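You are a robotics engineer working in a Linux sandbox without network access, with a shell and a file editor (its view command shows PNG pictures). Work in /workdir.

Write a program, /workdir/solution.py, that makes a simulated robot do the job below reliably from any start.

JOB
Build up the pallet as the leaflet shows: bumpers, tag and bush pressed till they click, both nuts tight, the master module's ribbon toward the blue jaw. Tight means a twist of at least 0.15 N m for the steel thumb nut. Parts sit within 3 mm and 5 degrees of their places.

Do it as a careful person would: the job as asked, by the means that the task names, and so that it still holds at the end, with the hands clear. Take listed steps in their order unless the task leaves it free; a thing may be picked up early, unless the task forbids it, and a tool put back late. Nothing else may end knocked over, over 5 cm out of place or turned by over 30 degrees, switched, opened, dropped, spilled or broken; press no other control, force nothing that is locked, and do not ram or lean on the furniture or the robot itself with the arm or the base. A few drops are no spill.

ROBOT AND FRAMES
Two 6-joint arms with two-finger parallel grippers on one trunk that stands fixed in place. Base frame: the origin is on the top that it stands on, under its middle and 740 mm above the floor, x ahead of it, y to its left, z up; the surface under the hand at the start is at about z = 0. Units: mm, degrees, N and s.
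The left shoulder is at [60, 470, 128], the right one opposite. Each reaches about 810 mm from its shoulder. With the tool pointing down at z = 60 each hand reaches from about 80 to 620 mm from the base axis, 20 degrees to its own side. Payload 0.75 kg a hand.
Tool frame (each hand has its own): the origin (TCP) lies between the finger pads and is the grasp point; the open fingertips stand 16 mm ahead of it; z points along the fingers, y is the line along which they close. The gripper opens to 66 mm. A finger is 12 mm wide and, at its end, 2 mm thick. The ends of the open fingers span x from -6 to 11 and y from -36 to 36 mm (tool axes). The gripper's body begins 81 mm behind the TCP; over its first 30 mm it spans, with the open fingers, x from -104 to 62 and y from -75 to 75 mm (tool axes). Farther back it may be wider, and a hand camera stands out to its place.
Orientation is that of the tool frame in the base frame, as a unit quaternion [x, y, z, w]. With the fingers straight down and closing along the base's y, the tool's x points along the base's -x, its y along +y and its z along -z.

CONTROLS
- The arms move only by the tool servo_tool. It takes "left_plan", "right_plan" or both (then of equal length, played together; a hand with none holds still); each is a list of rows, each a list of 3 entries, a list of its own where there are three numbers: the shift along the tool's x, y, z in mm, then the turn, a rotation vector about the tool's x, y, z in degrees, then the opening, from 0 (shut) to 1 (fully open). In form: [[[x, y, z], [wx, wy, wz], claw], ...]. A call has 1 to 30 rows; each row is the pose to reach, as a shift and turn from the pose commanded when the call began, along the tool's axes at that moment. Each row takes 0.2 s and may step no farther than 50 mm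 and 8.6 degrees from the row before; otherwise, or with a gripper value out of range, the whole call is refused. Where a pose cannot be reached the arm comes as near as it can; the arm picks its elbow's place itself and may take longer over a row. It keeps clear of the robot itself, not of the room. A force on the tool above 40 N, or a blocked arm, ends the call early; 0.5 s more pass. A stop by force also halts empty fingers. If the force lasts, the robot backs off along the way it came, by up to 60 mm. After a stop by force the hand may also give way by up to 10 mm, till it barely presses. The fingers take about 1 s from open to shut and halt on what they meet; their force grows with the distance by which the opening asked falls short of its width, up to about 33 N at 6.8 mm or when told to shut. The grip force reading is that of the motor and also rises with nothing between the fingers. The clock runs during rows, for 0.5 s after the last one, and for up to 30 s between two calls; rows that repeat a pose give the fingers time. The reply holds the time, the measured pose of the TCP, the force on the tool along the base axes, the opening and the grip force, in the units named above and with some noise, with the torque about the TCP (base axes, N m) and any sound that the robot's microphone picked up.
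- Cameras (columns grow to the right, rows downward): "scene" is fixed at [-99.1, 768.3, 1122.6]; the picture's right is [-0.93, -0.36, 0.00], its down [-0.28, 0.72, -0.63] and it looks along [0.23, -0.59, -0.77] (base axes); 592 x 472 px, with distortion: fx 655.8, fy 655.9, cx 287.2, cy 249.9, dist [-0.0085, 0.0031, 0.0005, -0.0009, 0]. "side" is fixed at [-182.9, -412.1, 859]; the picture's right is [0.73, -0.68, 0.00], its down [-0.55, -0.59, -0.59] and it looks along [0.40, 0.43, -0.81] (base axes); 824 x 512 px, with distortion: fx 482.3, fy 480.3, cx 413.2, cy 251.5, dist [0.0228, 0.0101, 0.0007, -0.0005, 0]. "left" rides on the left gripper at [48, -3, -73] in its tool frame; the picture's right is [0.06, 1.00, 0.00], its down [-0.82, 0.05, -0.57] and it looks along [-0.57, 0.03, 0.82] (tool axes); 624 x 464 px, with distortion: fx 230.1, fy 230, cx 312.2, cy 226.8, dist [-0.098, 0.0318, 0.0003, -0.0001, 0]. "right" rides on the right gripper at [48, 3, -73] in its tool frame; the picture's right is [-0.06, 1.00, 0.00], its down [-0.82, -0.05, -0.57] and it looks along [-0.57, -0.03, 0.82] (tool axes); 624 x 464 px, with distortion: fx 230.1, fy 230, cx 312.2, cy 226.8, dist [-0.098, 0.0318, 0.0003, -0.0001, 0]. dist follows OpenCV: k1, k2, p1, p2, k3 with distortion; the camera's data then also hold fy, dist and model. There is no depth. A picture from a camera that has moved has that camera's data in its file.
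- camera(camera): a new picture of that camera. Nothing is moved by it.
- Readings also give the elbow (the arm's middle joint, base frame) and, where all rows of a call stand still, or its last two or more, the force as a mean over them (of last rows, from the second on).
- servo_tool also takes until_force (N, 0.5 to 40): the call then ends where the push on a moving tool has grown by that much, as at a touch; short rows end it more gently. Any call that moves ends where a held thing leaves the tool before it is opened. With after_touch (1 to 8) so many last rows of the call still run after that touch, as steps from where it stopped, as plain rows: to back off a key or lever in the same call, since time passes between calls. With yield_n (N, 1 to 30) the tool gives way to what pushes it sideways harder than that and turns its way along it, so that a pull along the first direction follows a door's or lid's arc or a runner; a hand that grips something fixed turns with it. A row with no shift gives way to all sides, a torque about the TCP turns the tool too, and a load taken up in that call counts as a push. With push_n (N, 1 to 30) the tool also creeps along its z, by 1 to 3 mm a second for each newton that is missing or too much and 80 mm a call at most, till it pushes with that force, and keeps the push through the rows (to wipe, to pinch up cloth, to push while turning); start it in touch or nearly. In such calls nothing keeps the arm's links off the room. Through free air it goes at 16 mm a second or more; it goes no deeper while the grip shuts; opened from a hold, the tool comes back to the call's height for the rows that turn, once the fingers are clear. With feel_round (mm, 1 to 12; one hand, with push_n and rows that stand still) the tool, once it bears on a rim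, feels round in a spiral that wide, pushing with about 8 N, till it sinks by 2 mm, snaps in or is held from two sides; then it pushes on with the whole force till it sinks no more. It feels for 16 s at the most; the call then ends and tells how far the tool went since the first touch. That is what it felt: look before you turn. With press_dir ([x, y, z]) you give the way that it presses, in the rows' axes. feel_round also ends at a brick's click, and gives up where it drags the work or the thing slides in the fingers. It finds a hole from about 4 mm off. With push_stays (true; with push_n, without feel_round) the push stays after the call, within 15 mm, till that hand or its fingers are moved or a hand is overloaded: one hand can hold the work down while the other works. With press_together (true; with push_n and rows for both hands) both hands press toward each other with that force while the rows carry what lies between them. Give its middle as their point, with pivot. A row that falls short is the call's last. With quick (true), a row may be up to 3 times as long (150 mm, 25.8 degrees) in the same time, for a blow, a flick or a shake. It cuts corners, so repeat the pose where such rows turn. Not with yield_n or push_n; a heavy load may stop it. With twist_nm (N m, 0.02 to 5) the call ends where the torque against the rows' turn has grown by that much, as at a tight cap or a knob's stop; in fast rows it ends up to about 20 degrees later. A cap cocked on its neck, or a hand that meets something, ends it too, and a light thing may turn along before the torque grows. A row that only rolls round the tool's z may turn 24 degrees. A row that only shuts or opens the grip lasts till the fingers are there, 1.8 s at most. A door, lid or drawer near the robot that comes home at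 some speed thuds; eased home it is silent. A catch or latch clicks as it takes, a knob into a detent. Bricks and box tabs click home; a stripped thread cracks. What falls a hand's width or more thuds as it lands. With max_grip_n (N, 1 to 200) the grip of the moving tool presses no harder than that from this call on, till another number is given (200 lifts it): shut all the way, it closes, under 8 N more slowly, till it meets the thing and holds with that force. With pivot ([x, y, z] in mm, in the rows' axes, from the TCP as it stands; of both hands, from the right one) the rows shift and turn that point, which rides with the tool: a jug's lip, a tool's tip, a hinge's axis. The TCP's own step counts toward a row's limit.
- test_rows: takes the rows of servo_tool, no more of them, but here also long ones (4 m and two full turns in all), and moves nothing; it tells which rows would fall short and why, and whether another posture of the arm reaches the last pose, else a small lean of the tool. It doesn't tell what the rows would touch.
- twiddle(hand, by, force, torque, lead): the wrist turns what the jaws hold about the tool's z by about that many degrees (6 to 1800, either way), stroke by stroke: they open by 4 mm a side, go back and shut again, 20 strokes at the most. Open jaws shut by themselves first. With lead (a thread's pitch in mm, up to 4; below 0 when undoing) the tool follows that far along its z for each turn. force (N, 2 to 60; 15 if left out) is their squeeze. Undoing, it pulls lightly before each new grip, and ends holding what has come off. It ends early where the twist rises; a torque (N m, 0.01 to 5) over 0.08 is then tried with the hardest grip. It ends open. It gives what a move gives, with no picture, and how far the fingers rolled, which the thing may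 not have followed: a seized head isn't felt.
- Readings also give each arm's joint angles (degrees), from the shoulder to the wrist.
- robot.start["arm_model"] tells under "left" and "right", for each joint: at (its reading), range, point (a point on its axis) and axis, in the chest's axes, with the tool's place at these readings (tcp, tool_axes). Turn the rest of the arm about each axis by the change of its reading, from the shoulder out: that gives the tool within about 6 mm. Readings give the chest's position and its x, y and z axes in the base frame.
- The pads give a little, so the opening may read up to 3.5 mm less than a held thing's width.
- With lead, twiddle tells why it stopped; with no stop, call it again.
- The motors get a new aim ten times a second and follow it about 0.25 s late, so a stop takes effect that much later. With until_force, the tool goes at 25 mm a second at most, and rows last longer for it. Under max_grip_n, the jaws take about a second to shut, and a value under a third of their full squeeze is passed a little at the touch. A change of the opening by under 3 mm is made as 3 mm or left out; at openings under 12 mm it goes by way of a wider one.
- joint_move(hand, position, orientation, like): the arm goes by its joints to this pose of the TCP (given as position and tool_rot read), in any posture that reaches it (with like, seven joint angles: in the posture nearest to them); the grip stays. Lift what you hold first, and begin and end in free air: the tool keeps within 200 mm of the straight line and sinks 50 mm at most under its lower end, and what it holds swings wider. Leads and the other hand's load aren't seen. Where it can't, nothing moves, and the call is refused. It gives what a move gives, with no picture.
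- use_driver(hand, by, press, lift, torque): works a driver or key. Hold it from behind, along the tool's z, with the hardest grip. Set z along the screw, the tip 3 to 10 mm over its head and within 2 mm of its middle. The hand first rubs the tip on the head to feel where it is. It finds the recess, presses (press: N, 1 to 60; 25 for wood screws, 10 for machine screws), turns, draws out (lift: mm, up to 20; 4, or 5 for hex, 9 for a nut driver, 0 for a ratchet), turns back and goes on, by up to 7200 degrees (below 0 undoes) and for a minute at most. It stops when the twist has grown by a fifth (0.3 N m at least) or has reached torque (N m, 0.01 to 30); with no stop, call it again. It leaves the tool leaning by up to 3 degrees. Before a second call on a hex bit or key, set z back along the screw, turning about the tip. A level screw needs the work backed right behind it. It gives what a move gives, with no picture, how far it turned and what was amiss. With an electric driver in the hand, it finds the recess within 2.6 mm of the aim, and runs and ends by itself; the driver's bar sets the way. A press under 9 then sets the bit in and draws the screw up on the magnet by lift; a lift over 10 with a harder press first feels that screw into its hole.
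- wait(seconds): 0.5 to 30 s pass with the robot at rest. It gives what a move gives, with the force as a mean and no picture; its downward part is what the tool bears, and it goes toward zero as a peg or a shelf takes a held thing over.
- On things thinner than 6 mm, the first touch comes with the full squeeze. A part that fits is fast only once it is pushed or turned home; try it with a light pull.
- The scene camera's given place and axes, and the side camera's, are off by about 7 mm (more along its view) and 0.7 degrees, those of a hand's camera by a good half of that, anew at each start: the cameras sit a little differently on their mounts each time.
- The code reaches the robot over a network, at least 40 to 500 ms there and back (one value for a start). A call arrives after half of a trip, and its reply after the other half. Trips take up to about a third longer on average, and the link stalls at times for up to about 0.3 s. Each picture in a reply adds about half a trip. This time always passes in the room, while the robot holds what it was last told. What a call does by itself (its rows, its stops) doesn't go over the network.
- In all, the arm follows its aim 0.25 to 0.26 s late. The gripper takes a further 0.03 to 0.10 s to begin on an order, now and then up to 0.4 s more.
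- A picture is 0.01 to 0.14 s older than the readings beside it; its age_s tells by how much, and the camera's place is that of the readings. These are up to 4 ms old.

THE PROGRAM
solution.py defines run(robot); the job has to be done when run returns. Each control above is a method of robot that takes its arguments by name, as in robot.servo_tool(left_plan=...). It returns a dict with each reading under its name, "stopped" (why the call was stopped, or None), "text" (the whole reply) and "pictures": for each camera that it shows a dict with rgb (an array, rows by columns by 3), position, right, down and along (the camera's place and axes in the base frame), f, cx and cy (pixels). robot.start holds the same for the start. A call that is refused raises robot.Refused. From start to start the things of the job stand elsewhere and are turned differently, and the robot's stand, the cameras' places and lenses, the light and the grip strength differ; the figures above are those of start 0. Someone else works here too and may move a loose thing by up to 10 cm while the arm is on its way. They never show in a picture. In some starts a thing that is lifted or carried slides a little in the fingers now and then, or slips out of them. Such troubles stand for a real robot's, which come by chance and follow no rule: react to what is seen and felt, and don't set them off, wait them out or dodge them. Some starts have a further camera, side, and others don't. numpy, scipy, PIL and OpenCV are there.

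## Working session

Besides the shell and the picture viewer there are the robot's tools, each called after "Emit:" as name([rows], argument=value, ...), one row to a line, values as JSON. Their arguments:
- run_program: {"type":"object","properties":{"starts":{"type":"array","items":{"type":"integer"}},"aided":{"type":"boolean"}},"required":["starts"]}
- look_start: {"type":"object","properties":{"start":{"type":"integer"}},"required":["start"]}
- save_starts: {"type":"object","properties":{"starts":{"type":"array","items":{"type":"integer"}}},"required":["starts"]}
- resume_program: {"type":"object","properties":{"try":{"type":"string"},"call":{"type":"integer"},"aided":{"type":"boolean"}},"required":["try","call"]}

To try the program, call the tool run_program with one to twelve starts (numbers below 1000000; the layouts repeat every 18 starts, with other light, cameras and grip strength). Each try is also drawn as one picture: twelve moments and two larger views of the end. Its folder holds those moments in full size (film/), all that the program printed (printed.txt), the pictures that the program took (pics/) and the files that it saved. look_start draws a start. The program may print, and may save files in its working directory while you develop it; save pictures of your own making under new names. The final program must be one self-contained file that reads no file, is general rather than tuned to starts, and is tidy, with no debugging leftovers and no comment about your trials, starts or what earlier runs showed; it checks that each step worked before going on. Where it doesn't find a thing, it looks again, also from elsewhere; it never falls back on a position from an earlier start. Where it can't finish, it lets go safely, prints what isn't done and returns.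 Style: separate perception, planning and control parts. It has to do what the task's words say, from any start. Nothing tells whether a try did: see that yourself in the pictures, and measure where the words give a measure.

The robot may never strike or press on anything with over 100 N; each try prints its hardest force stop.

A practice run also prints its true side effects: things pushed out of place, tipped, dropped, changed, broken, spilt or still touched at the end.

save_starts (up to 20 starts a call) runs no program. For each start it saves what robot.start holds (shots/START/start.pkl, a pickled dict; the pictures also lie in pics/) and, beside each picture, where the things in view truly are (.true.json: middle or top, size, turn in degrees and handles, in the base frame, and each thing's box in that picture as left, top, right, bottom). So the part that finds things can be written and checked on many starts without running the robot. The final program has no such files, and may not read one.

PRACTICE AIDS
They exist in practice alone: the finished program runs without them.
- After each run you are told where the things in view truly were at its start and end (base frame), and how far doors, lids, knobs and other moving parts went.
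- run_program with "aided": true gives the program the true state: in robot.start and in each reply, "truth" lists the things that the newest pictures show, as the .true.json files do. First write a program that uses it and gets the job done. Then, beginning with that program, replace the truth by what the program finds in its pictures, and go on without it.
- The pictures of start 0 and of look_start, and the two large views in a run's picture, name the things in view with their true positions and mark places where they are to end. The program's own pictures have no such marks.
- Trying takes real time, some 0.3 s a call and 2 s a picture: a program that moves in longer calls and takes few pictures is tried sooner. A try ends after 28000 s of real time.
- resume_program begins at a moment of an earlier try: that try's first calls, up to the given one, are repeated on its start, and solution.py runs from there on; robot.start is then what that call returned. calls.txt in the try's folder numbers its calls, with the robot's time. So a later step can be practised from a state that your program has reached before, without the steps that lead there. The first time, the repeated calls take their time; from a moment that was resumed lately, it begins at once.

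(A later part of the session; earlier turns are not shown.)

View /tmp/a.png

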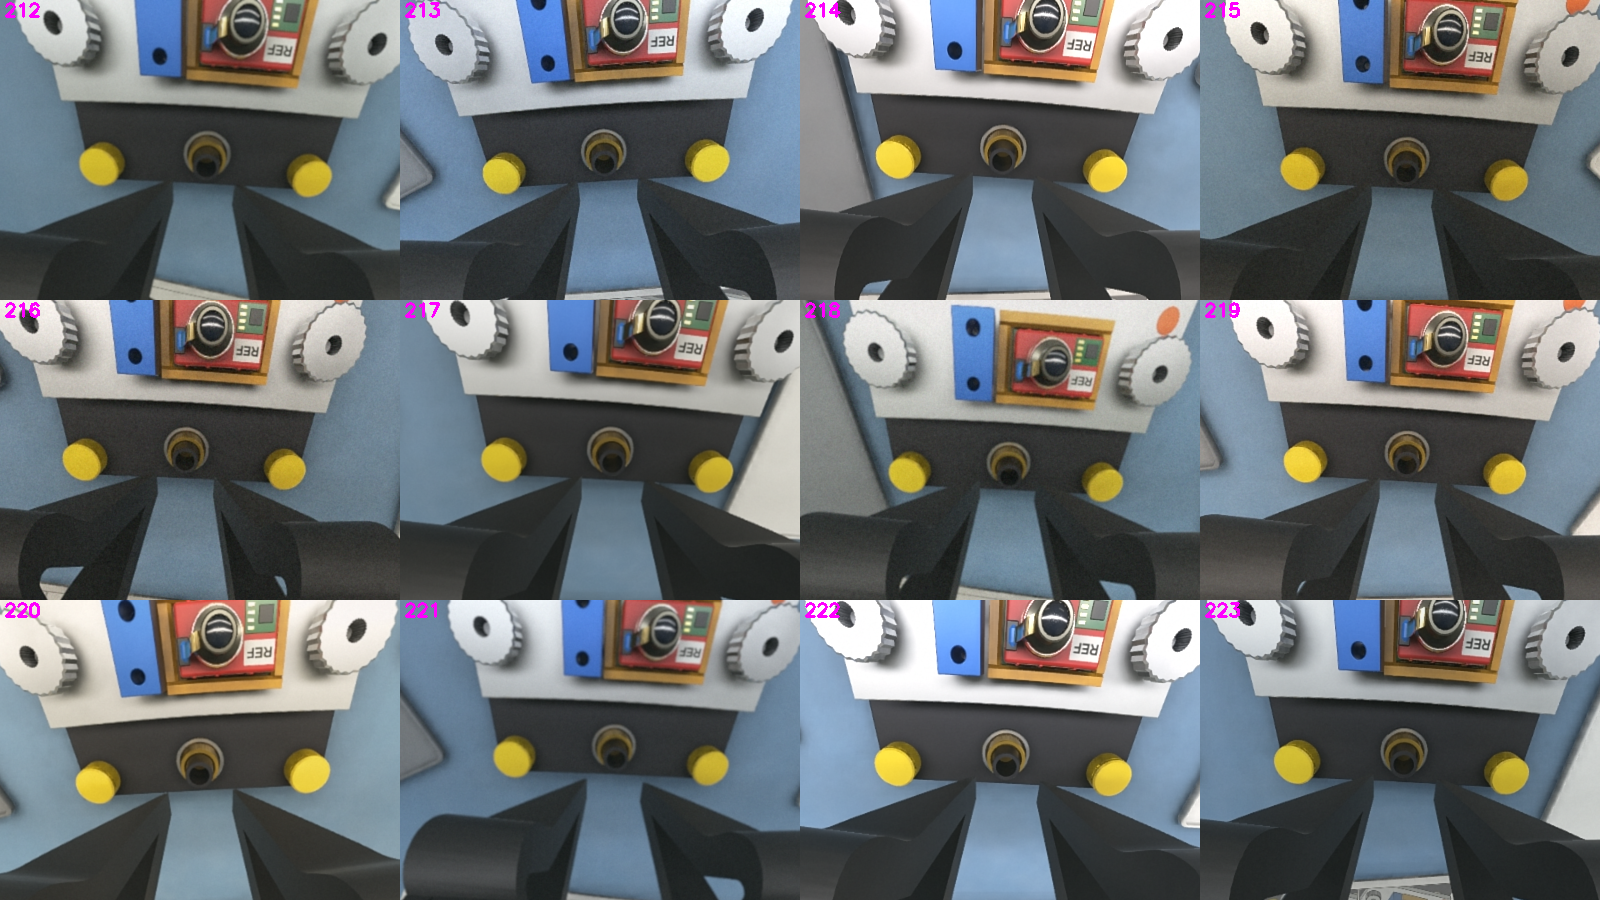

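Emit:
run_program(starts=[40410,40411,40412,40413,40414,40415,731006,731007,731008,731009,731010,731011])

```text
start 40410: the program ran to its end; ended at 1322 s after 712 calls; force stops 0; side effects: none; picture: runs/055_start40410/film.png
truly, at the start (base frame, mm): switch target middle [201.0, -188.0, 10.0], turned 17.0 degrees; spacer pillar middle [269.0, 376.0, 14.0], turned -70.0 degrees; spacer pillar middle [249.0, -346.0, 14.0], turned -73.0 degrees; nest plate middle [352.0, 332.0, 13.0], turned -70.0 degrees; nest insert middle [269.0, -182.0, 11.0], turned -73.0 degrees; jaw block middle [290.0, -249.0, 15.0], turned -73.0 degrees; master module middle [310.0, -313.0, 18.0], turned 107.0 degrees; lens sleeve middle [313.0, 254.0, 16.0], turned -70.0 degrees; corner bumper middle [208.0, 354.0, 11.0], turned -70.0 degrees; corner bumper middle [187.0, -365.0, 11.0], turned -73.0 degrees; corner bumper middle [227.0, 299.0, 11.0], turned -70.0 degrees; corner bumper middle [170.0, -309.0, 11.0], turned -73.0 degrees; steel thumb nut middle [289.0, 320.0, 12.0], turned -70.0 degrees; steel thumb nut middle [232.0, -288.0, 12.0], turned -73.0 degrees; data tag middle [248.0, 241.0, 11.0], turned -70.0 degrees; sleeve bush middle [152.0, -250.0, 11.0], turned -73.0 degrees
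truly, at the end (base frame, mm): switch target middle [214.0, -24.0, 20.0], turned 89.0 degrees; spacer pillar middle [273.0, 59.0, 24.0], turned -72.0 degrees; spacer pillar middle [272.0, -56.0, 24.0], turned -75.0 degrees; nest plate middle [273.0, 1.0, 42.0], turned -90.0 degrees; nest insert middle [273.0, 14.0, 49.0], turned -90.0 degrees; jaw block middle [273.0, -18.0, 52.0], turned -90.0 degrees; master module middle [274.0, 14.0, 66.0], turned -90.0 degrees; lens sleeve middle [330.0, 1.0, 29.0], turned -74.0 degrees; corner bumper middle [339.0, 68.0, 21.0], turned -14.0 degrees; corner bumper middle [206.0, -64.0, 21.0], turned 76.0 degrees; corner bumper middle [207.0, 68.0, 21.0], turned -102.0 degrees; corner bumper middle [338.0, -64.0, 21.0], turned -120.0 degrees; steel thumb nut middle [273.0, 60.0, 49.0], turned -94.0 degrees; steel thumb nut middle [272.0, -56.0, 49.0], turned -99.0 degrees; data tag middle [215.0, 28.0, 21.0], turned -91.0 degrees; sleeve bush middle [331.0, 2.0, 21.0], turned -75.0 degrees
Trying again: the data tag isn't where it was seen
Trying again: the nest plate slipped out of the fingers
Trying again: the steel thumb nut slipped out of the fingers
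The pallet is built up.

start 40411: the program ran to its end; ended at 1325 s after 804 calls; force stops 0; side effects: none; picture: runs/055_start40411/film.png
truly, at the start (base frame, mm): switch target middle [217.0, -113.0, 10.0], turned 13.0 degrees; spacer pillar middle [289.0, 414.0, 14.0], turned -92.0 degrees; spacer pillar middle [253.0, -274.0, 14.0], turned -77.0 degrees; nest plate middle [350.0, 342.0, 13.0], turned -92.0 degrees; nest insert middle [286.0, -113.0, 11.0], turned -77.0 degrees; jaw block middle [301.0, -182.0, 15.0], turned -77.0 degrees; master module middle [316.0, -247.0, 18.0], turned 103.0 degrees; lens sleeve middle [285.0, 284.0, 16.0], turned -92.0 degrees; corner bumper middle [224.0, 416.0, 11.0], turned -92.0 degrees; corner bumper middle [190.0, -288.0, 11.0], turned -77.0 degrees; corner bumper middle [222.0, 358.0, 11.0], turned -92.0 degrees; corner bumper middle [177.0, -232.0, 11.0], turned -77.0 degrees; steel thumb nut middle [287.0, 354.0, 12.0], turned -92.0 degrees; steel thumb nut middle [240.0, -216.0, 12.0], turned -77.0 degrees; data tag middle [220.0, 296.0, 11.0], turned -92.0 degrees; sleeve bush middle [164.0, -171.0, 11.0], turned -77.0 degrees
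truly, at the end (base frame, mm): switch target middle [212.0, 79.0, 20.0], turned 91.0 degrees; spacer pillar middle [268.0, 164.0, 24.0], turned -92.0 degrees; spacer pillar middle [270.0, 48.0, 24.0], turned -77.0 degrees; nest plate middle [269.0, 105.0, 42.0], turned -89.0 degrees; nest insert middle [270.0, 117.0, 49.0], turned 91.0 degrees; jaw block middle [270.0, 86.0, 52.0], turned -89.0 degrees; master module middle [270.0, 116.0, 66.0], turned -89.0 degrees; lens sleeve middle [328.0, 107.0, 29.0], turned -92.0 degrees; corner bumper middle [334.0, 173.0, 21.0], turned -60.0 degrees; corner bumper middle [205.0, 39.0, 21.0], turned -47.0 degrees; corner bumper middle [202.0, 171.0, 21.0], turned 14.0 degrees; corner bumper middle [337.0, 41.0, 21.0], turned -76.0 degrees; steel thumb nut middle [268.0, 164.0, 49.0], turned -113.0 degrees; steel thumb nut middle [270.0, 48.0, 49.0], turned -101.0 degrees; data tag middle [211.0, 131.0, 21.0], turned -106.0 degrees; sleeve bush middle [327.0, 107.0, 21.0], turned -62.0 degrees
The pallet is built up.

start 40412: the program ran to its end; ended at 1112 s after 725 calls; force stops 0; side effects: none; picture: runs/055_start40412/film.png
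truly, at the start (base frame, mm): switch target middle [249.0, -205.0, 10.0], turned 6.0 degrees; spacer pillar middle [165.0, 294.0, 14.0], turned -68.0 degrees; spacer pillar middle [267.0, -369.0, 14.0], turned -84.0 degrees; nest plate middle [250.0, 253.0, 13.0], turned -68.0 degrees; nest insert middle [317.0, -213.0, 11.0], turned -84.0 degrees; jaw block middle [325.0, -282.0, 15.0], turned -84.0 degrees; master module middle [333.0, -349.0, 18.0], turned 96.0 degrees; lens sleeve middle [214.0, 174.0, 16.0], turned -68.0 degrees; corner bumper middle [105.0, 270.0, 11.0], turned -68.0 degrees; corner bumper middle [203.0, -377.0, 11.0], turned -84.0 degrees; corner bumper middle [127.0, 216.0, 11.0], turned -68.0 degrees; corner bumper middle [196.0, -319.0, 11.0], turned -84.0 degrees; steel thumb nut middle [188.0, 239.0, 12.0], turned -68.0 degrees; steel thumb nut middle [261.0, -310.0, 12.0], turned -84.0 degrees; data tag middle [150.0, 159.0, 11.0], turned -68.0 degrees; sleeve bush middle [189.0, -257.0, 11.0], turned -84.0 degrees
truly, at the end (base frame, mm): switch target middle [164.0, -83.0, 20.0], turned 90.0 degrees; spacer pillar middle [222.0, 1.0, 24.0], turned -83.0 degrees; nest plate middle [222.0, -57.0, 42.0], turned -90.0 degrees; nest insert middle [223.0, -44.0, 49.0], turned -90.0 degrees; jaw block middle [222.0, -76.0, 52.0], turned -90.0 degrees; master module middle [222.0, -45.0, 66.0], turned -89.0 degrees; lens sleeve middle [280.0, -56.0, 29.0], turned -68.0 degrees; corner bumper middle [156.0, 10.0, 21.0], turned -68.0 degrees; corner bumper middle [288.0, -122.0, 21.0], turned -143.0 degrees; corner bumper middle [288.0, 10.0, 21.0], turned -67.0 degrees; corner bumper middle [156.0, -122.0, 21.0], turned -54.0 degrees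; steel thumb nut middle [222.0, -114.0, 49.0], turned 22.0 degrees; steel thumb nut middle [222.0, 2.0, 49.0], turned -106.0 degrees; data tag middle [164.0, -30.0, 21.0], turned -69.0 degrees; sleeve bush middle [280.0, -56.0, 21.0], turned -82.0 degrees; grey kit tray middle [263.0, -284.0, 4.0], turned -84.0 degrees
The pallet is built up.

start 40413: the program ran to its end; ended at 1375 s after 858 calls; force stops 0; side effects: none; picture: runs/055_start40413/film.png
truly, at the start (base frame, mm): switch target middle [239.0, -94.0, 10.0], turned 7.0 degrees; spacer pillar middle [331.0, 481.0, 14.0], turned -102.0 degrees; spacer pillar middle [257.0, -258.0, 14.0], turned -83.0 degrees; nest plate middle [379.0, 400.0, 13.0], turned -102.0 degrees; nest insert middle [307.0, -101.0, 11.0], turned -83.0 degrees; jaw block middle [315.0, -171.0, 15.0], turned -83.0 degrees; master module middle [323.0, -238.0, 18.0], turned 97.0 degrees; lens sleeve middle [305.0, 354.0, 16.0], turned -102.0 degrees; corner bumper middle [268.0, 494.0, 11.0], turned -102.0 degrees; corner bumper middle [193.0, -266.0, 11.0], turned -83.0 degrees; corner bumper middle [256.0, 437.0, 11.0], turned -102.0 degrees; corner bumper middle [186.0, -208.0, 11.0], turned -83.0 degrees; steel thumb nut middle [319.0, 422.0, 12.0], turned -102.0 degrees; steel thumb nut middle [251.0, -199.0, 12.0], turned -83.0 degrees; data tag middle [244.0, 377.0, 11.0], turned -102.0 degrees; sleeve bush middle [179.0, -146.0, 11.0], turned -83.0 degrees
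truly, at the end (base frame, mm): switch target middle [212.0, 77.0, 20.0], turned 90.0 degrees; spacer pillar middle [270.0, 161.0, 24.0], turned -102.0 degrees; spacer pillar middle [270.0, 45.0, 24.0], turned -124.0 degrees; nest plate middle [271.0, 102.0, 42.0], turned -90.0 degrees; nest insert middle [271.0, 114.0, 49.0], turned -90.0 degrees; jaw block middle [271.0, 83.0, 52.0], turned -90.0 degrees; master module middle [271.0, 114.0, 66.0], turned -90.0 degrees; lens sleeve middle [328.0, 103.0, 29.0], turned -103.0 degrees; corner bumper middle [204.0, 168.0, 21.0], turned -102.0 degrees; corner bumper middle [336.0, 169.0, 21.0], turned -22.0 degrees; corner bumper middle [337.0, 37.0, 21.0], turned -102.0 degrees; corner bumper middle [205.0, 36.0, 21.0], turned -65.0 degrees; steel thumb nut middle [270.0, 161.0, 49.0], turned -128.0 degrees; steel thumb nut middle [271.0, 45.0, 49.0], turned -108.0 degrees; data tag middle [212.0, 129.0, 21.0], turned -72.0 degrees; sleeve bush middle [328.0, 103.0, 21.0], turned -84.0 degrees
Trying again: the sleeve bush slipped out of the fingers
Trying again: the spacer pillar isn't where it was seen
The pallet is built up.

start 40414: the program ran to its end; ended at 1279 s after 790 calls; force stops 0; side effects: none; picture: runs/055_start40414/film.png
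truly, at the start (base frame, mm): switch target middle [256.0, -320.0, 10.0], turned 8.0 degrees; spacer pillar middle [211.0, 241.0, 14.0], turned -102.0 degrees; spacer pillar middle [280.0, -483.0, 14.0], turned -82.0 degrees; nest plate middle [258.0, 159.0, 13.0], turned -102.0 degrees; nest insert middle [324.0, -325.0, 11.0], turned -82.0 degrees; jaw block middle [334.0, -394.0, 15.0], turned -82.0 degrees; master module middle [344.0, -460.0, 18.0], turned 98.0 degrees; lens sleeve middle [184.0, 114.0, 16.0], turned -102.0 degrees; corner bumper middle [148.0, 255.0, 11.0], turned -102.0 degrees; corner bumper middle [215.0, -492.0, 11.0], turned -82.0 degrees; corner bumper middle [135.0, 198.0, 11.0], turned -102.0 degrees; corner bumper middle [207.0, -435.0, 11.0], turned -82.0 degrees; steel thumb nut middle [198.0, 183.0, 12.0], turned -102.0 degrees; steel thumb nut middle [271.0, -424.0, 12.0], turned -82.0 degrees; data tag middle [122.0, 138.0, 11.0], turned -102.0 degrees; sleeve bush middle [198.0, -374.0, 11.0], turned -82.0 degrees
truly, at the end (base frame, mm): switch target middle [213.0, -128.0, 20.0], turned 88.0 degrees; spacer pillar middle [274.0, -46.0, 24.0], turned -103.0 degrees; spacer pillar middle [270.0, -162.0, 24.0], turned -82.0 degrees; nest plate middle [272.0, -103.0, 42.0], turned -92.0 degrees; nest insert middle [272.0, -92.0, 49.0], turned -92.0 degrees; jaw block middle [271.0, -122.0, 52.0], turned -92.0 degrees; master module middle [272.0, -91.0, 66.0], turned -92.0 degrees; lens sleeve middle [329.0, -106.0, 29.0], turned -118.0 degrees; corner bumper middle [208.0, -35.0, 21.0], turned -120.0 degrees; corner bumper middle [340.0, -41.0, 21.0], turned -35.0 degrees; corner bumper middle [203.0, -167.0, 21.0],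 turned -136.0 degrees; corner bumper middle [335.0, -172.0, 21.0], turned -159.0 degrees; steel thumb nut middle [274.0, -46.0, 49.0], turned -110.0 degrees; steel thumb nut middle [269.0, -162.0, 49.0], turned -104.0 degrees; data tag middle [215.0, -76.0, 21.0], turned -106.0 degrees; sleeve bush middle [330.0, -106.0, 21.0], turned -100.0 degrees
The pallet is built up.

start 40415: the program ran to its end; ended at 1331 s after 747 calls; force stops 0; side effects: none; picture: runs/055_start40415/film.png
truly, at the start (base frame, mm): switch target middle [260.0, -208.0, 10.0], turned 23.0 degrees; spacer pillar middle [267.0, 385.0, 14.0], turned -92.0 degrees; spacer pillar middle [324.0, -360.0, 14.0], turned -67.0 degrees; nest plate middle [327.0, 312.0, 13.0], turned -92.0 degrees; nest insert middle [328.0, -196.0, 11.0], turned -67.0 degrees; jaw block middle [355.0, -261.0, 15.0], turned -67.0 degrees; master module middle [381.0, -322.0, 18.0], turned 113.0 degrees; lens sleeve middle [262.0, 255.0, 16.0], turned -92.0 degrees; corner bumper middle [202.0, 387.0, 11.0], turned -92.0 degrees; corner bumper middle [264.0, -386.0, 11.0], turned -67.0 degrees; corner bumper middle [200.0, 329.0, 11.0], turned -92.0 degrees; corner bumper middle [242.0, -332.0, 11.0], turned -67.0 degrees; steel thumb nut middle [265.0, 325.0, 12.0], turned -92.0 degrees; steel thumb nut middle [301.0, -305.0, 12.0], turned -67.0 degrees; data tag middle [197.0, 267.0, 11.0], turned -92.0 degrees; sleeve bush middle [218.0, -275.0, 11.0], turned -67.0 degrees
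truly, at the end (base frame, mm): switch target middle [213.0, -26.0, 20.0], turned 89.0 degrees; spacer pillar middle [271.0, 58.0, 24.0], turned -92.0 degrees; spacer pillar middle [270.0, -58.0, 24.0], turned -68.0 degrees; nest plate middle [271.0, 0.0, 42.0], turned -90.0 degrees; nest insert middle [271.0, 12.0, 49.0], turned -90.0 degrees; jaw block middle [271.0, -20.0, 52.0], turned -90.0 degrees; master module middle [271.0, 13.0, 66.0], turned -89.0 degrees; lens sleeve middle [328.0, 0.0, 29.0], turned -93.0 degrees; corner bumper middle [336.0, 66.0, 21.0], turned -32.0 degrees; corner bumper middle [204.0, -66.0, 21.0], turned -97.0 degrees; corner bumper middle [204.0, 66.0, 21.0], turned 178.0 degrees; corner bumper middle [336.0, -66.0, 21.0], turned -67.0 degrees; steel thumb nut middle [270.0, 58.0, 49.0], turned -118.0 degrees; steel thumb nut middle [270.0, -58.0, 49.0], turned -96.0 degrees; data tag middle [212.0, 26.0, 21.0], turned -108.0 degrees; sleeve bush middle [328.0, 0.0, 21.0], turned -70.0 degrees
The pallet is built up.

start 731006: the program ran to its end; ended at 1325 s after 884 calls; force stops 0; side effects: none; picture: runs/055_start731006/film.png
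truly, at the start (base frame, mm): switch target middle [195.0, -124.0, 10.0], turned 23.0 degrees; spacer pillar middle [268.0, 474.0, 14.0], turned -91.0 degrees; spacer pillar middle [260.0, -275.0, 14.0], turned -67.0 degrees; nest plate middle [330.0, 403.0, 13.0], turned -91.0 degrees; nest insert middle [262.0, -111.0, 11.0], turned -67.0 degrees; jaw block middle [290.0, -175.0, 15.0], turned -67.0 degrees; master module middle [316.0, -237.0, 18.0], turned 113.0 degrees; lens sleeve middle [266.0, 344.0, 16.0], turned -91.0 degrees; corner bumper middle [203.0, 475.0, 11.0], turned -91.0 degrees; corner bumper middle [200.0, -301.0, 11.0], turned -67.0 degrees; corner bumper middle [202.0, 417.0, 11.0], turned -91.0 degrees; corner bumper middle [177.0, -248.0, 11.0], turned -67.0 degrees; steel thumb nut middle [267.0, 414.0, 12.0], turned -91.0 degrees; steel thumb nut middle [236.0, -220.0, 12.0], turned -67.0 degrees; data tag middle [201.0, 355.0, 11.0], turned -91.0 degrees; sleeve bush middle [153.0, -191.0, 11.0], turned -67.0 degrees
truly, at the end (base frame, mm): switch target middle [216.0, 78.0, 20.0], turned 89.0 degrees; spacer pillar middle [274.0, 161.0, 24.0], turned -92.0 degrees; spacer pillar middle [273.0, 45.0, 24.0], turned -67.0 degrees; nest plate middle [274.0, 103.0, 42.0], turned -91.0 degrees; nest insert middle [275.0, 115.0, 49.0], turned 89.0 degrees; jaw block middle [274.0, 84.0, 52.0], turned -91.0 degrees; master module middle [275.0, 114.0, 66.0], turned -91.0 degrees; lens sleeve middle [332.0, 102.0, 29.0], turned -92.0 degrees; corner bumper middle [341.0, 168.0, 21.0], turned -31.0 degrees; corner bumper middle [207.0, 38.0, 21.0], turned -37.0 degrees; corner bumper middle [339.0, 36.0, 21.0], turned -107.0 degrees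; corner bumper middle [209.0, 170.0, 21.0], turned 37.0 degrees; steel thumb nut middle [275.0, 161.0, 49.0], turned -116.0 degrees; steel thumb nut middle [273.0, 45.0, 49.0], turned -121.0 degrees; data tag middle [216.0, 130.0, 21.0], turned 148.0 degrees; sleeve bush middle [332.0, 102.0, 21.0], turned -51.0 degrees
Trying again: the switch target isn't where it was seen
The pallet is built up.

start 731007: the program ran to its end; ended at 1206 s after 772 calls; force stops 0; side effects: none; picture: runs/055_start731007/film.png
truly, at the start (base frame, mm): switch target middle [279.0, -217.0, 10.0], turned 2.0 degrees; spacer pillar middle [298.0, 333.0, 14.0], turned -110.0 degrees; spacer pillar middle [285.0, -382.0, 14.0], turned -88.0 degrees; nest plate middle [333.0, 246.0, 13.0], turned -110.0 degrees; nest insert middle [347.0, -229.0, 11.0], turned -88.0 degrees; jaw block middle [349.0, -299.0, 15.0], turned -88.0 degrees; master module middle [351.0, -366.0, 18.0], turned 92.0 degrees; lens sleeve middle [253.0, 211.0, 16.0], turned -110.0 degrees; corner bumper middle [236.0, 355.0, 11.0], turned -110.0 degrees; corner bumper middle [220.0, -384.0, 11.0], turned -88.0 degrees; corner bumper middle [217.0, 301.0, 11.0], turned -110.0 degrees; corner bumper middle [218.0, -326.0, 11.0], turned -88.0 degrees; steel thumb nut middle [277.0, 277.0, 12.0], turned -110.0 degrees; steel thumb nut middle [283.0, -322.0, 12.0], turned -88.0 degrees; data tag middle [195.0, 243.0, 11.0], turned -110.0 degrees; sleeve bush middle [216.0, -264.0, 11.0], turned -88.0 degrees
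truly, at the end (base frame, mm): switch target middle [211.0, -24.0, 20.0], turned 91.0 degrees; spacer pillar middle [268.0, 61.0, 24.0], turned -108.0 degrees; spacer pillar middle [270.0, -55.0, 24.0], turned -87.0 degrees; nest plate middle [269.0, 2.0, 42.0], turned -89.0 degrees; nest insert middle [270.0, 14.0, 49.0], turned -89.0 degrees; jaw block middle [270.0, -16.0, 52.0], turned -89.0 degrees; master module middle [270.0, 15.0, 66.0], turned -89.0 degrees; lens sleeve middle [327.0, 4.0, 29.0], turned -106.0 degrees; corner bumper middle [334.0, 70.0, 21.0], turned -109.0 degrees; corner bumper middle [336.0, -62.0, 21.0], turned -132.0 degrees; corner bumper middle [202.0, 68.0, 21.0], turned -124.0 degrees; corner bumper middle [204.0, -64.0, 21.0], turned -57.0 degrees; steel thumb nut middle [268.0, 61.0, 49.0], turned -131.0 degrees; steel thumb nut middle [270.0, -55.0, 49.0], turned -100.0 degrees; data tag middle [211.0, 28.0, 21.0], turned -109.0 degrees; sleeve bush middle [327.0, 4.0, 21.0], turned -86.0 degrees
The pallet is built up.

start 731008: the program ran to its end; ended at 1332 s after 985 calls; force stops 0; side effects: none; picture: runs/055_start731008/film.png
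truly, at the start (base frame, mm): switch target middle [271.0, -140.0, 10.0], turned -11.0 degrees; spacer pillar middle [278.0, 423.0, 14.0], turned -97.0 degrees; spacer pillar middle [238.0, -302.0, 14.0], turned -101.0 degrees; nest plate middle [332.0, 346.0, 13.0], turned -97.0 degrees; nest insert middle [333.0, -168.0, 11.0], turned -101.0 degrees; jaw block middle [320.0, -237.0, 15.0], turned -101.0 degrees; master module middle [306.0, -302.0, 18.0], turned 79.0 degrees; lens sleeve middle [262.0, 294.0, 16.0], turned -97.0 degrees; corner bumper middle [214.0, 431.0, 11.0], turned -97.0 degrees; corner bumper middle [174.0, -289.0, 11.0], turned -101.0 degrees; corner bumper middle [207.0, 373.0, 11.0], turned -97.0 degrees; corner bumper middle [186.0, -232.0, 11.0], turned -101.0 degrees; steel thumb nut middle [271.0, 363.0, 12.0], turned -97.0 degrees; steel thumb nut middle [250.0, -243.0, 12.0], turned -101.0 degrees; data tag middle [199.0, 312.0, 11.0], turned -97.0 degrees; sleeve bush middle [198.0, -171.0, 11.0], turned -101.0 degrees
truly, at the end (base frame, mm): switch target middle [162.0, 29.0, 20.0], turned -91.0 degrees; spacer pillar middle [219.0, -4.0, 24.0], turned -99.0 degrees; spacer pillar middle [220.0, 112.0, 24.0], turned -118.0 degrees; nest plate middle [220.0, 54.0, 42.0], turned -91.0 degrees; nest insert middle [221.0, 66.0, 49.0], turned -91.0 degrees; jaw block middle [220.0, 35.0, 52.0], turned -91.0 degrees; master module middle [221.0, 66.0, 66.0], turned -91.0 degrees; lens sleeve middle [279.0, 54.0, 29.0], turned -97.0 degrees; corner bumper middle [287.0, 120.0, 21.0], turned -53.0 degrees; corner bumper middle [154.0, -11.0, 21.0], turned -132.0 degrees; corner bumper middle [155.0, 121.0, 21.0], turned 37.0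 degrees; corner bumper middle [286.0, -12.0, 21.0], turned -102.0 degrees; steel thumb nut middle [220.0, -4.0, 49.0], turned -119.0 degrees; steel thumb nut middle [221.0, 112.0, 49.0], turned -82.0 degrees; data tag middle [163.0, 81.0, 21.0], turned -112.0 degrees; sleeve bush middle [278.0, 54.0, 21.0], turned -103.0 degrees
Trying again: the nest plate isn't where it was seen
Trying again: the nest plate at (0, 0) doesn't go in
The pallet is built up.

start 731009: the program ran to its end; ended at 1237 s after 889 calls; force stops 0; side effects: none; picture: runs/055_start731009/film.png
truly, at the start (base frame, mm): switch target middle [259.0, -93.0, 10.0], turned 17.0 degrees; spacer pillar middle [328.0, 468.0, 14.0], turned -95.0 degrees; spacer pillar middle [307.0, -251.0, 14.0], turned -73.0 degrees; nest plate middle [385.0, 393.0, 13.0], turned -95.0 degrees; nest insert middle [328.0, -88.0, 11.0], turned -73.0 degrees; jaw block middle [348.0, -155.0, 15.0], turned -73.0 degrees; master module middle [368.0, -219.0, 18.0], turned 107.0 degrees; lens sleeve middle [317.0, 338.0, 16.0], turned -95.0 degrees; corner bumper middle [263.0, 473.0, 11.0], turned -95.0 degrees; corner bumper middle [245.0, -270.0, 11.0], turned -73.0 degrees; corner bumper middle [258.0, 415.0, 11.0], turned -95.0 degrees; corner bumper middle [228.0, -214.0, 11.0], turned -73.0 degrees; steel thumb nut middle [323.0, 408.0, 12.0], turned -95.0 degrees; steel thumb nut middle [290.0, -193.0, 12.0], turned -73.0 degrees; data tag middle [253.0, 354.0, 11.0], turned -95.0 degrees; sleeve bush middle [210.0, -155.0, 11.0], turned -73.0 degrees
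truly, at the end (base frame, mm): switch target middle [213.0, 79.0, 20.0], turned 89.0 degrees; spacer pillar middle [272.0, 161.0, 24.0], turned -96.0 degrees; spacer pillar middle [270.0, 46.0, 24.0], turned -75.0 degrees; nest plate middle [272.0, 104.0, 42.0], turned -91.0 degrees; nest insert middle [272.0, 116.0, 49.0], turned -91.0 degrees; jaw block middle [272.0, 84.0, 52.0], turned -91.0 degrees; master module middle [272.0, 116.0, 66.0], turned -91.0 degrees; lens sleeve middle [329.0, 102.0, 29.0], turned -96.0 degrees; corner bumper middle [206.0, 171.0, 21.0], turned -96.0 degrees; corner bumper middle [336.0, 37.0, 21.0], turned -79.0 degrees; corner bumper middle [204.0, 39.0, 21.0], turned -96.0 degrees; corner bumper middle [338.0, 169.0, 21.0], turned -44.0 degrees; steel thumb nut middle [272.0, 162.0, 49.0], turned -127.0 degrees; steel thumb nut middle [270.0, 46.0, 49.0], turned -98.0 degrees; data tag middle [214.0, 131.0, 21.0], turned -127.0 degrees; sleeve bush middle [329.0, 103.0, 21.0], turned 13.0 degrees
The pallet is built up.

start 731010: the program ran to its end; ended at 1142 s after 727 calls; force stops 0; side effects: none; picture: runs/055_start731010/film.png
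truly, at the start (base frame, mm): switch target middle [312.0, -215.0, 10.0], turned -28.0 degrees; spacer pillar middle [243.0, 369.0, 14.0], turned -85.0 degrees; spacer pillar middle [235.0, -361.0, 14.0], turned -118.0 degrees; nest plate middle [312.0, 305.0, 13.0], turned -85.0 degrees; nest insert middle [364.0, -259.0, 11.0], turned -118.0 degrees; jaw block middle [332.0, -321.0, 15.0], turned -118.0 degrees; master module middle [301.0, -381.0, 18.0], turned 62.0 degrees; lens sleeve middle [254.0, 240.0, 16.0], turned -85.0 degrees; corner bumper middle [179.0, 364.0, 11.0], turned -85.0 degrees; corner bumper middle [178.0, -331.0, 11.0], turned -118.0 degrees; corner bumper middle [183.0, 306.0, 11.0], turned -85.0 degrees; corner bumper middle [205.0, -280.0, 11.0], turned -118.0 degrees; steel thumb nut middle [248.0, 309.0, 12.0], turned -85.0 degrees; steel thumb nut middle [263.0, -308.0, 12.0], turned -118.0 degrees; data tag middle [189.0, 244.0, 11.0], turned -85.0 degrees; sleeve bush middle [233.0, -225.0, 11.0], turned -118.0 degrees
truly, at the end (base frame, mm): switch target middle [212.0, -26.0, 20.0], turned -89.0 degrees; spacer pillar middle [270.0, 59.0, 24.0], turned -84.0 degrees; spacer pillar middle [271.0, -57.0, 24.0], turned -117.0 degrees; nest plate middle [270.0, 0.0, 42.0], turned -89.0 degrees; nest insert middle [270.0, 13.0, 49.0], turned -89.0 degrees; jaw block middle [271.0, -19.0, 52.0], turned -89.0 degrees; master module middle [271.0, 13.0, 66.0], turned -89.0 degrees; lens sleeve middle [327.0, 1.0, 29.0], turned -84.0 degrees; corner bumper middle [203.0, 66.0, 21.0], turned 110.0 degrees; corner bumper middle [336.0, -65.0, 21.0], turned 168.0 degrees; corner bumper middle [335.0, 67.0, 21.0], turned -85.0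 degrees; corner bumper middle [204.0, -66.0, 21.0], turned -102.0 degrees; steel thumb nut middle [269.0, 59.0, 49.0], turned -110.0 degrees; steel thumb nut middle [270.0, -57.0, 49.0], turned -136.0 degrees; data tag middle [211.0, 26.0, 21.0], turned -85.0 degrees; sleeve bush middle [328.0, 1.0, 21.0], turned -118.0 degrees
The pallet is built up.

start 731011: the program ran to its end; ended at 1017 s after 696 calls; force stops 0; side effects: none; picture: runs/055_start731011/film.png
truly, at the start (base frame, mm): switch target middle [154.0, -146.0, 10.0], turned 0.0 degrees; spacer pillar middle [240.0, 345.0, 14.0], turned -77.0 degrees; spacer pillar middle [154.0, -311.0, 14.0], turned -90.0 degrees; nest plate middle [317.0, 291.0, 13.0], turned -77.0 degrees; nest insert middle [221.0, -160.0, 11.0], turned -90.0 degrees; jaw block middle [221.0, -230.0, 15.0], turned -90.0 degrees; master module middle [221.0, -297.0, 18.0], turned 90.0 degrees; lens sleeve middle [269.0, 219.0, 16.0], turned -77.0 degrees; corner bumper middle [177.0, 331.0, 11.0], turned -77.0 degrees; corner bumper middle [89.0, -311.0, 11.0], turned -90.0 degrees; corner bumper middle [189.0, 275.0, 11.0], turned -77.0 degrees; corner bumper middle [89.0, -253.0, 11.0], turned -90.0 degrees; steel thumb nut middle [253.0, 287.0, 12.0], turned -77.0 degrees; steel thumb nut middle [154.0, -251.0, 12.0], turned -90.0 degrees; data tag middle [203.0, 214.0, 11.0], turned -77.0 degrees; sleeve bush middle [89.0, -191.0, 11.0], turned -90.0 degrees
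truly, at the end (base frame, mm): switch target middle [164.0, -30.0, 20.0], turned -90.0 degrees; spacer pillar middle [223.0, 53.0, 24.0], turned -78.0 degrees; spacer pillar middle [222.0, -62.0, 24.0], turned 179.0 degrees; nest plate middle [223.0, -4.0, 42.0], turned -90.0 degrees; nest insert middle [223.0, 8.0, 49.0], turned -90.0 degrees; jaw block middle [222.0, -24.0, 52.0], turned -90.0 degrees; master module middle [223.0, 8.0, 66.0], turned -90.0 degrees; lens sleeve middle [280.0, -5.0, 29.0], turned -78.0 degrees; corner bumper middle [289.0, 61.0, 21.0], turned -3.0 degrees; corner bumper middle [288.0, -71.0, 21.0], turned 163.0 degrees; corner bumper middle [157.0, 62.0, 21.0], turned -108.0 degrees; corner bumper middle [156.0, -70.0, 21.0], turned -91.0 degrees; steel thumb nut middle [223.0, 54.0, 49.0], turned -105.0 degrees; steel thumb nut middle [222.0, -62.0, 49.0], turned -113.0 degrees; data tag middle [164.0, 22.0, 21.0], turned -108.0 degrees; sleeve bush middle [280.0, -5.0, 21.0], turned -91.0 degrees
Trying again: the nest plate isn't where it was seen
The pallet is built up.
```

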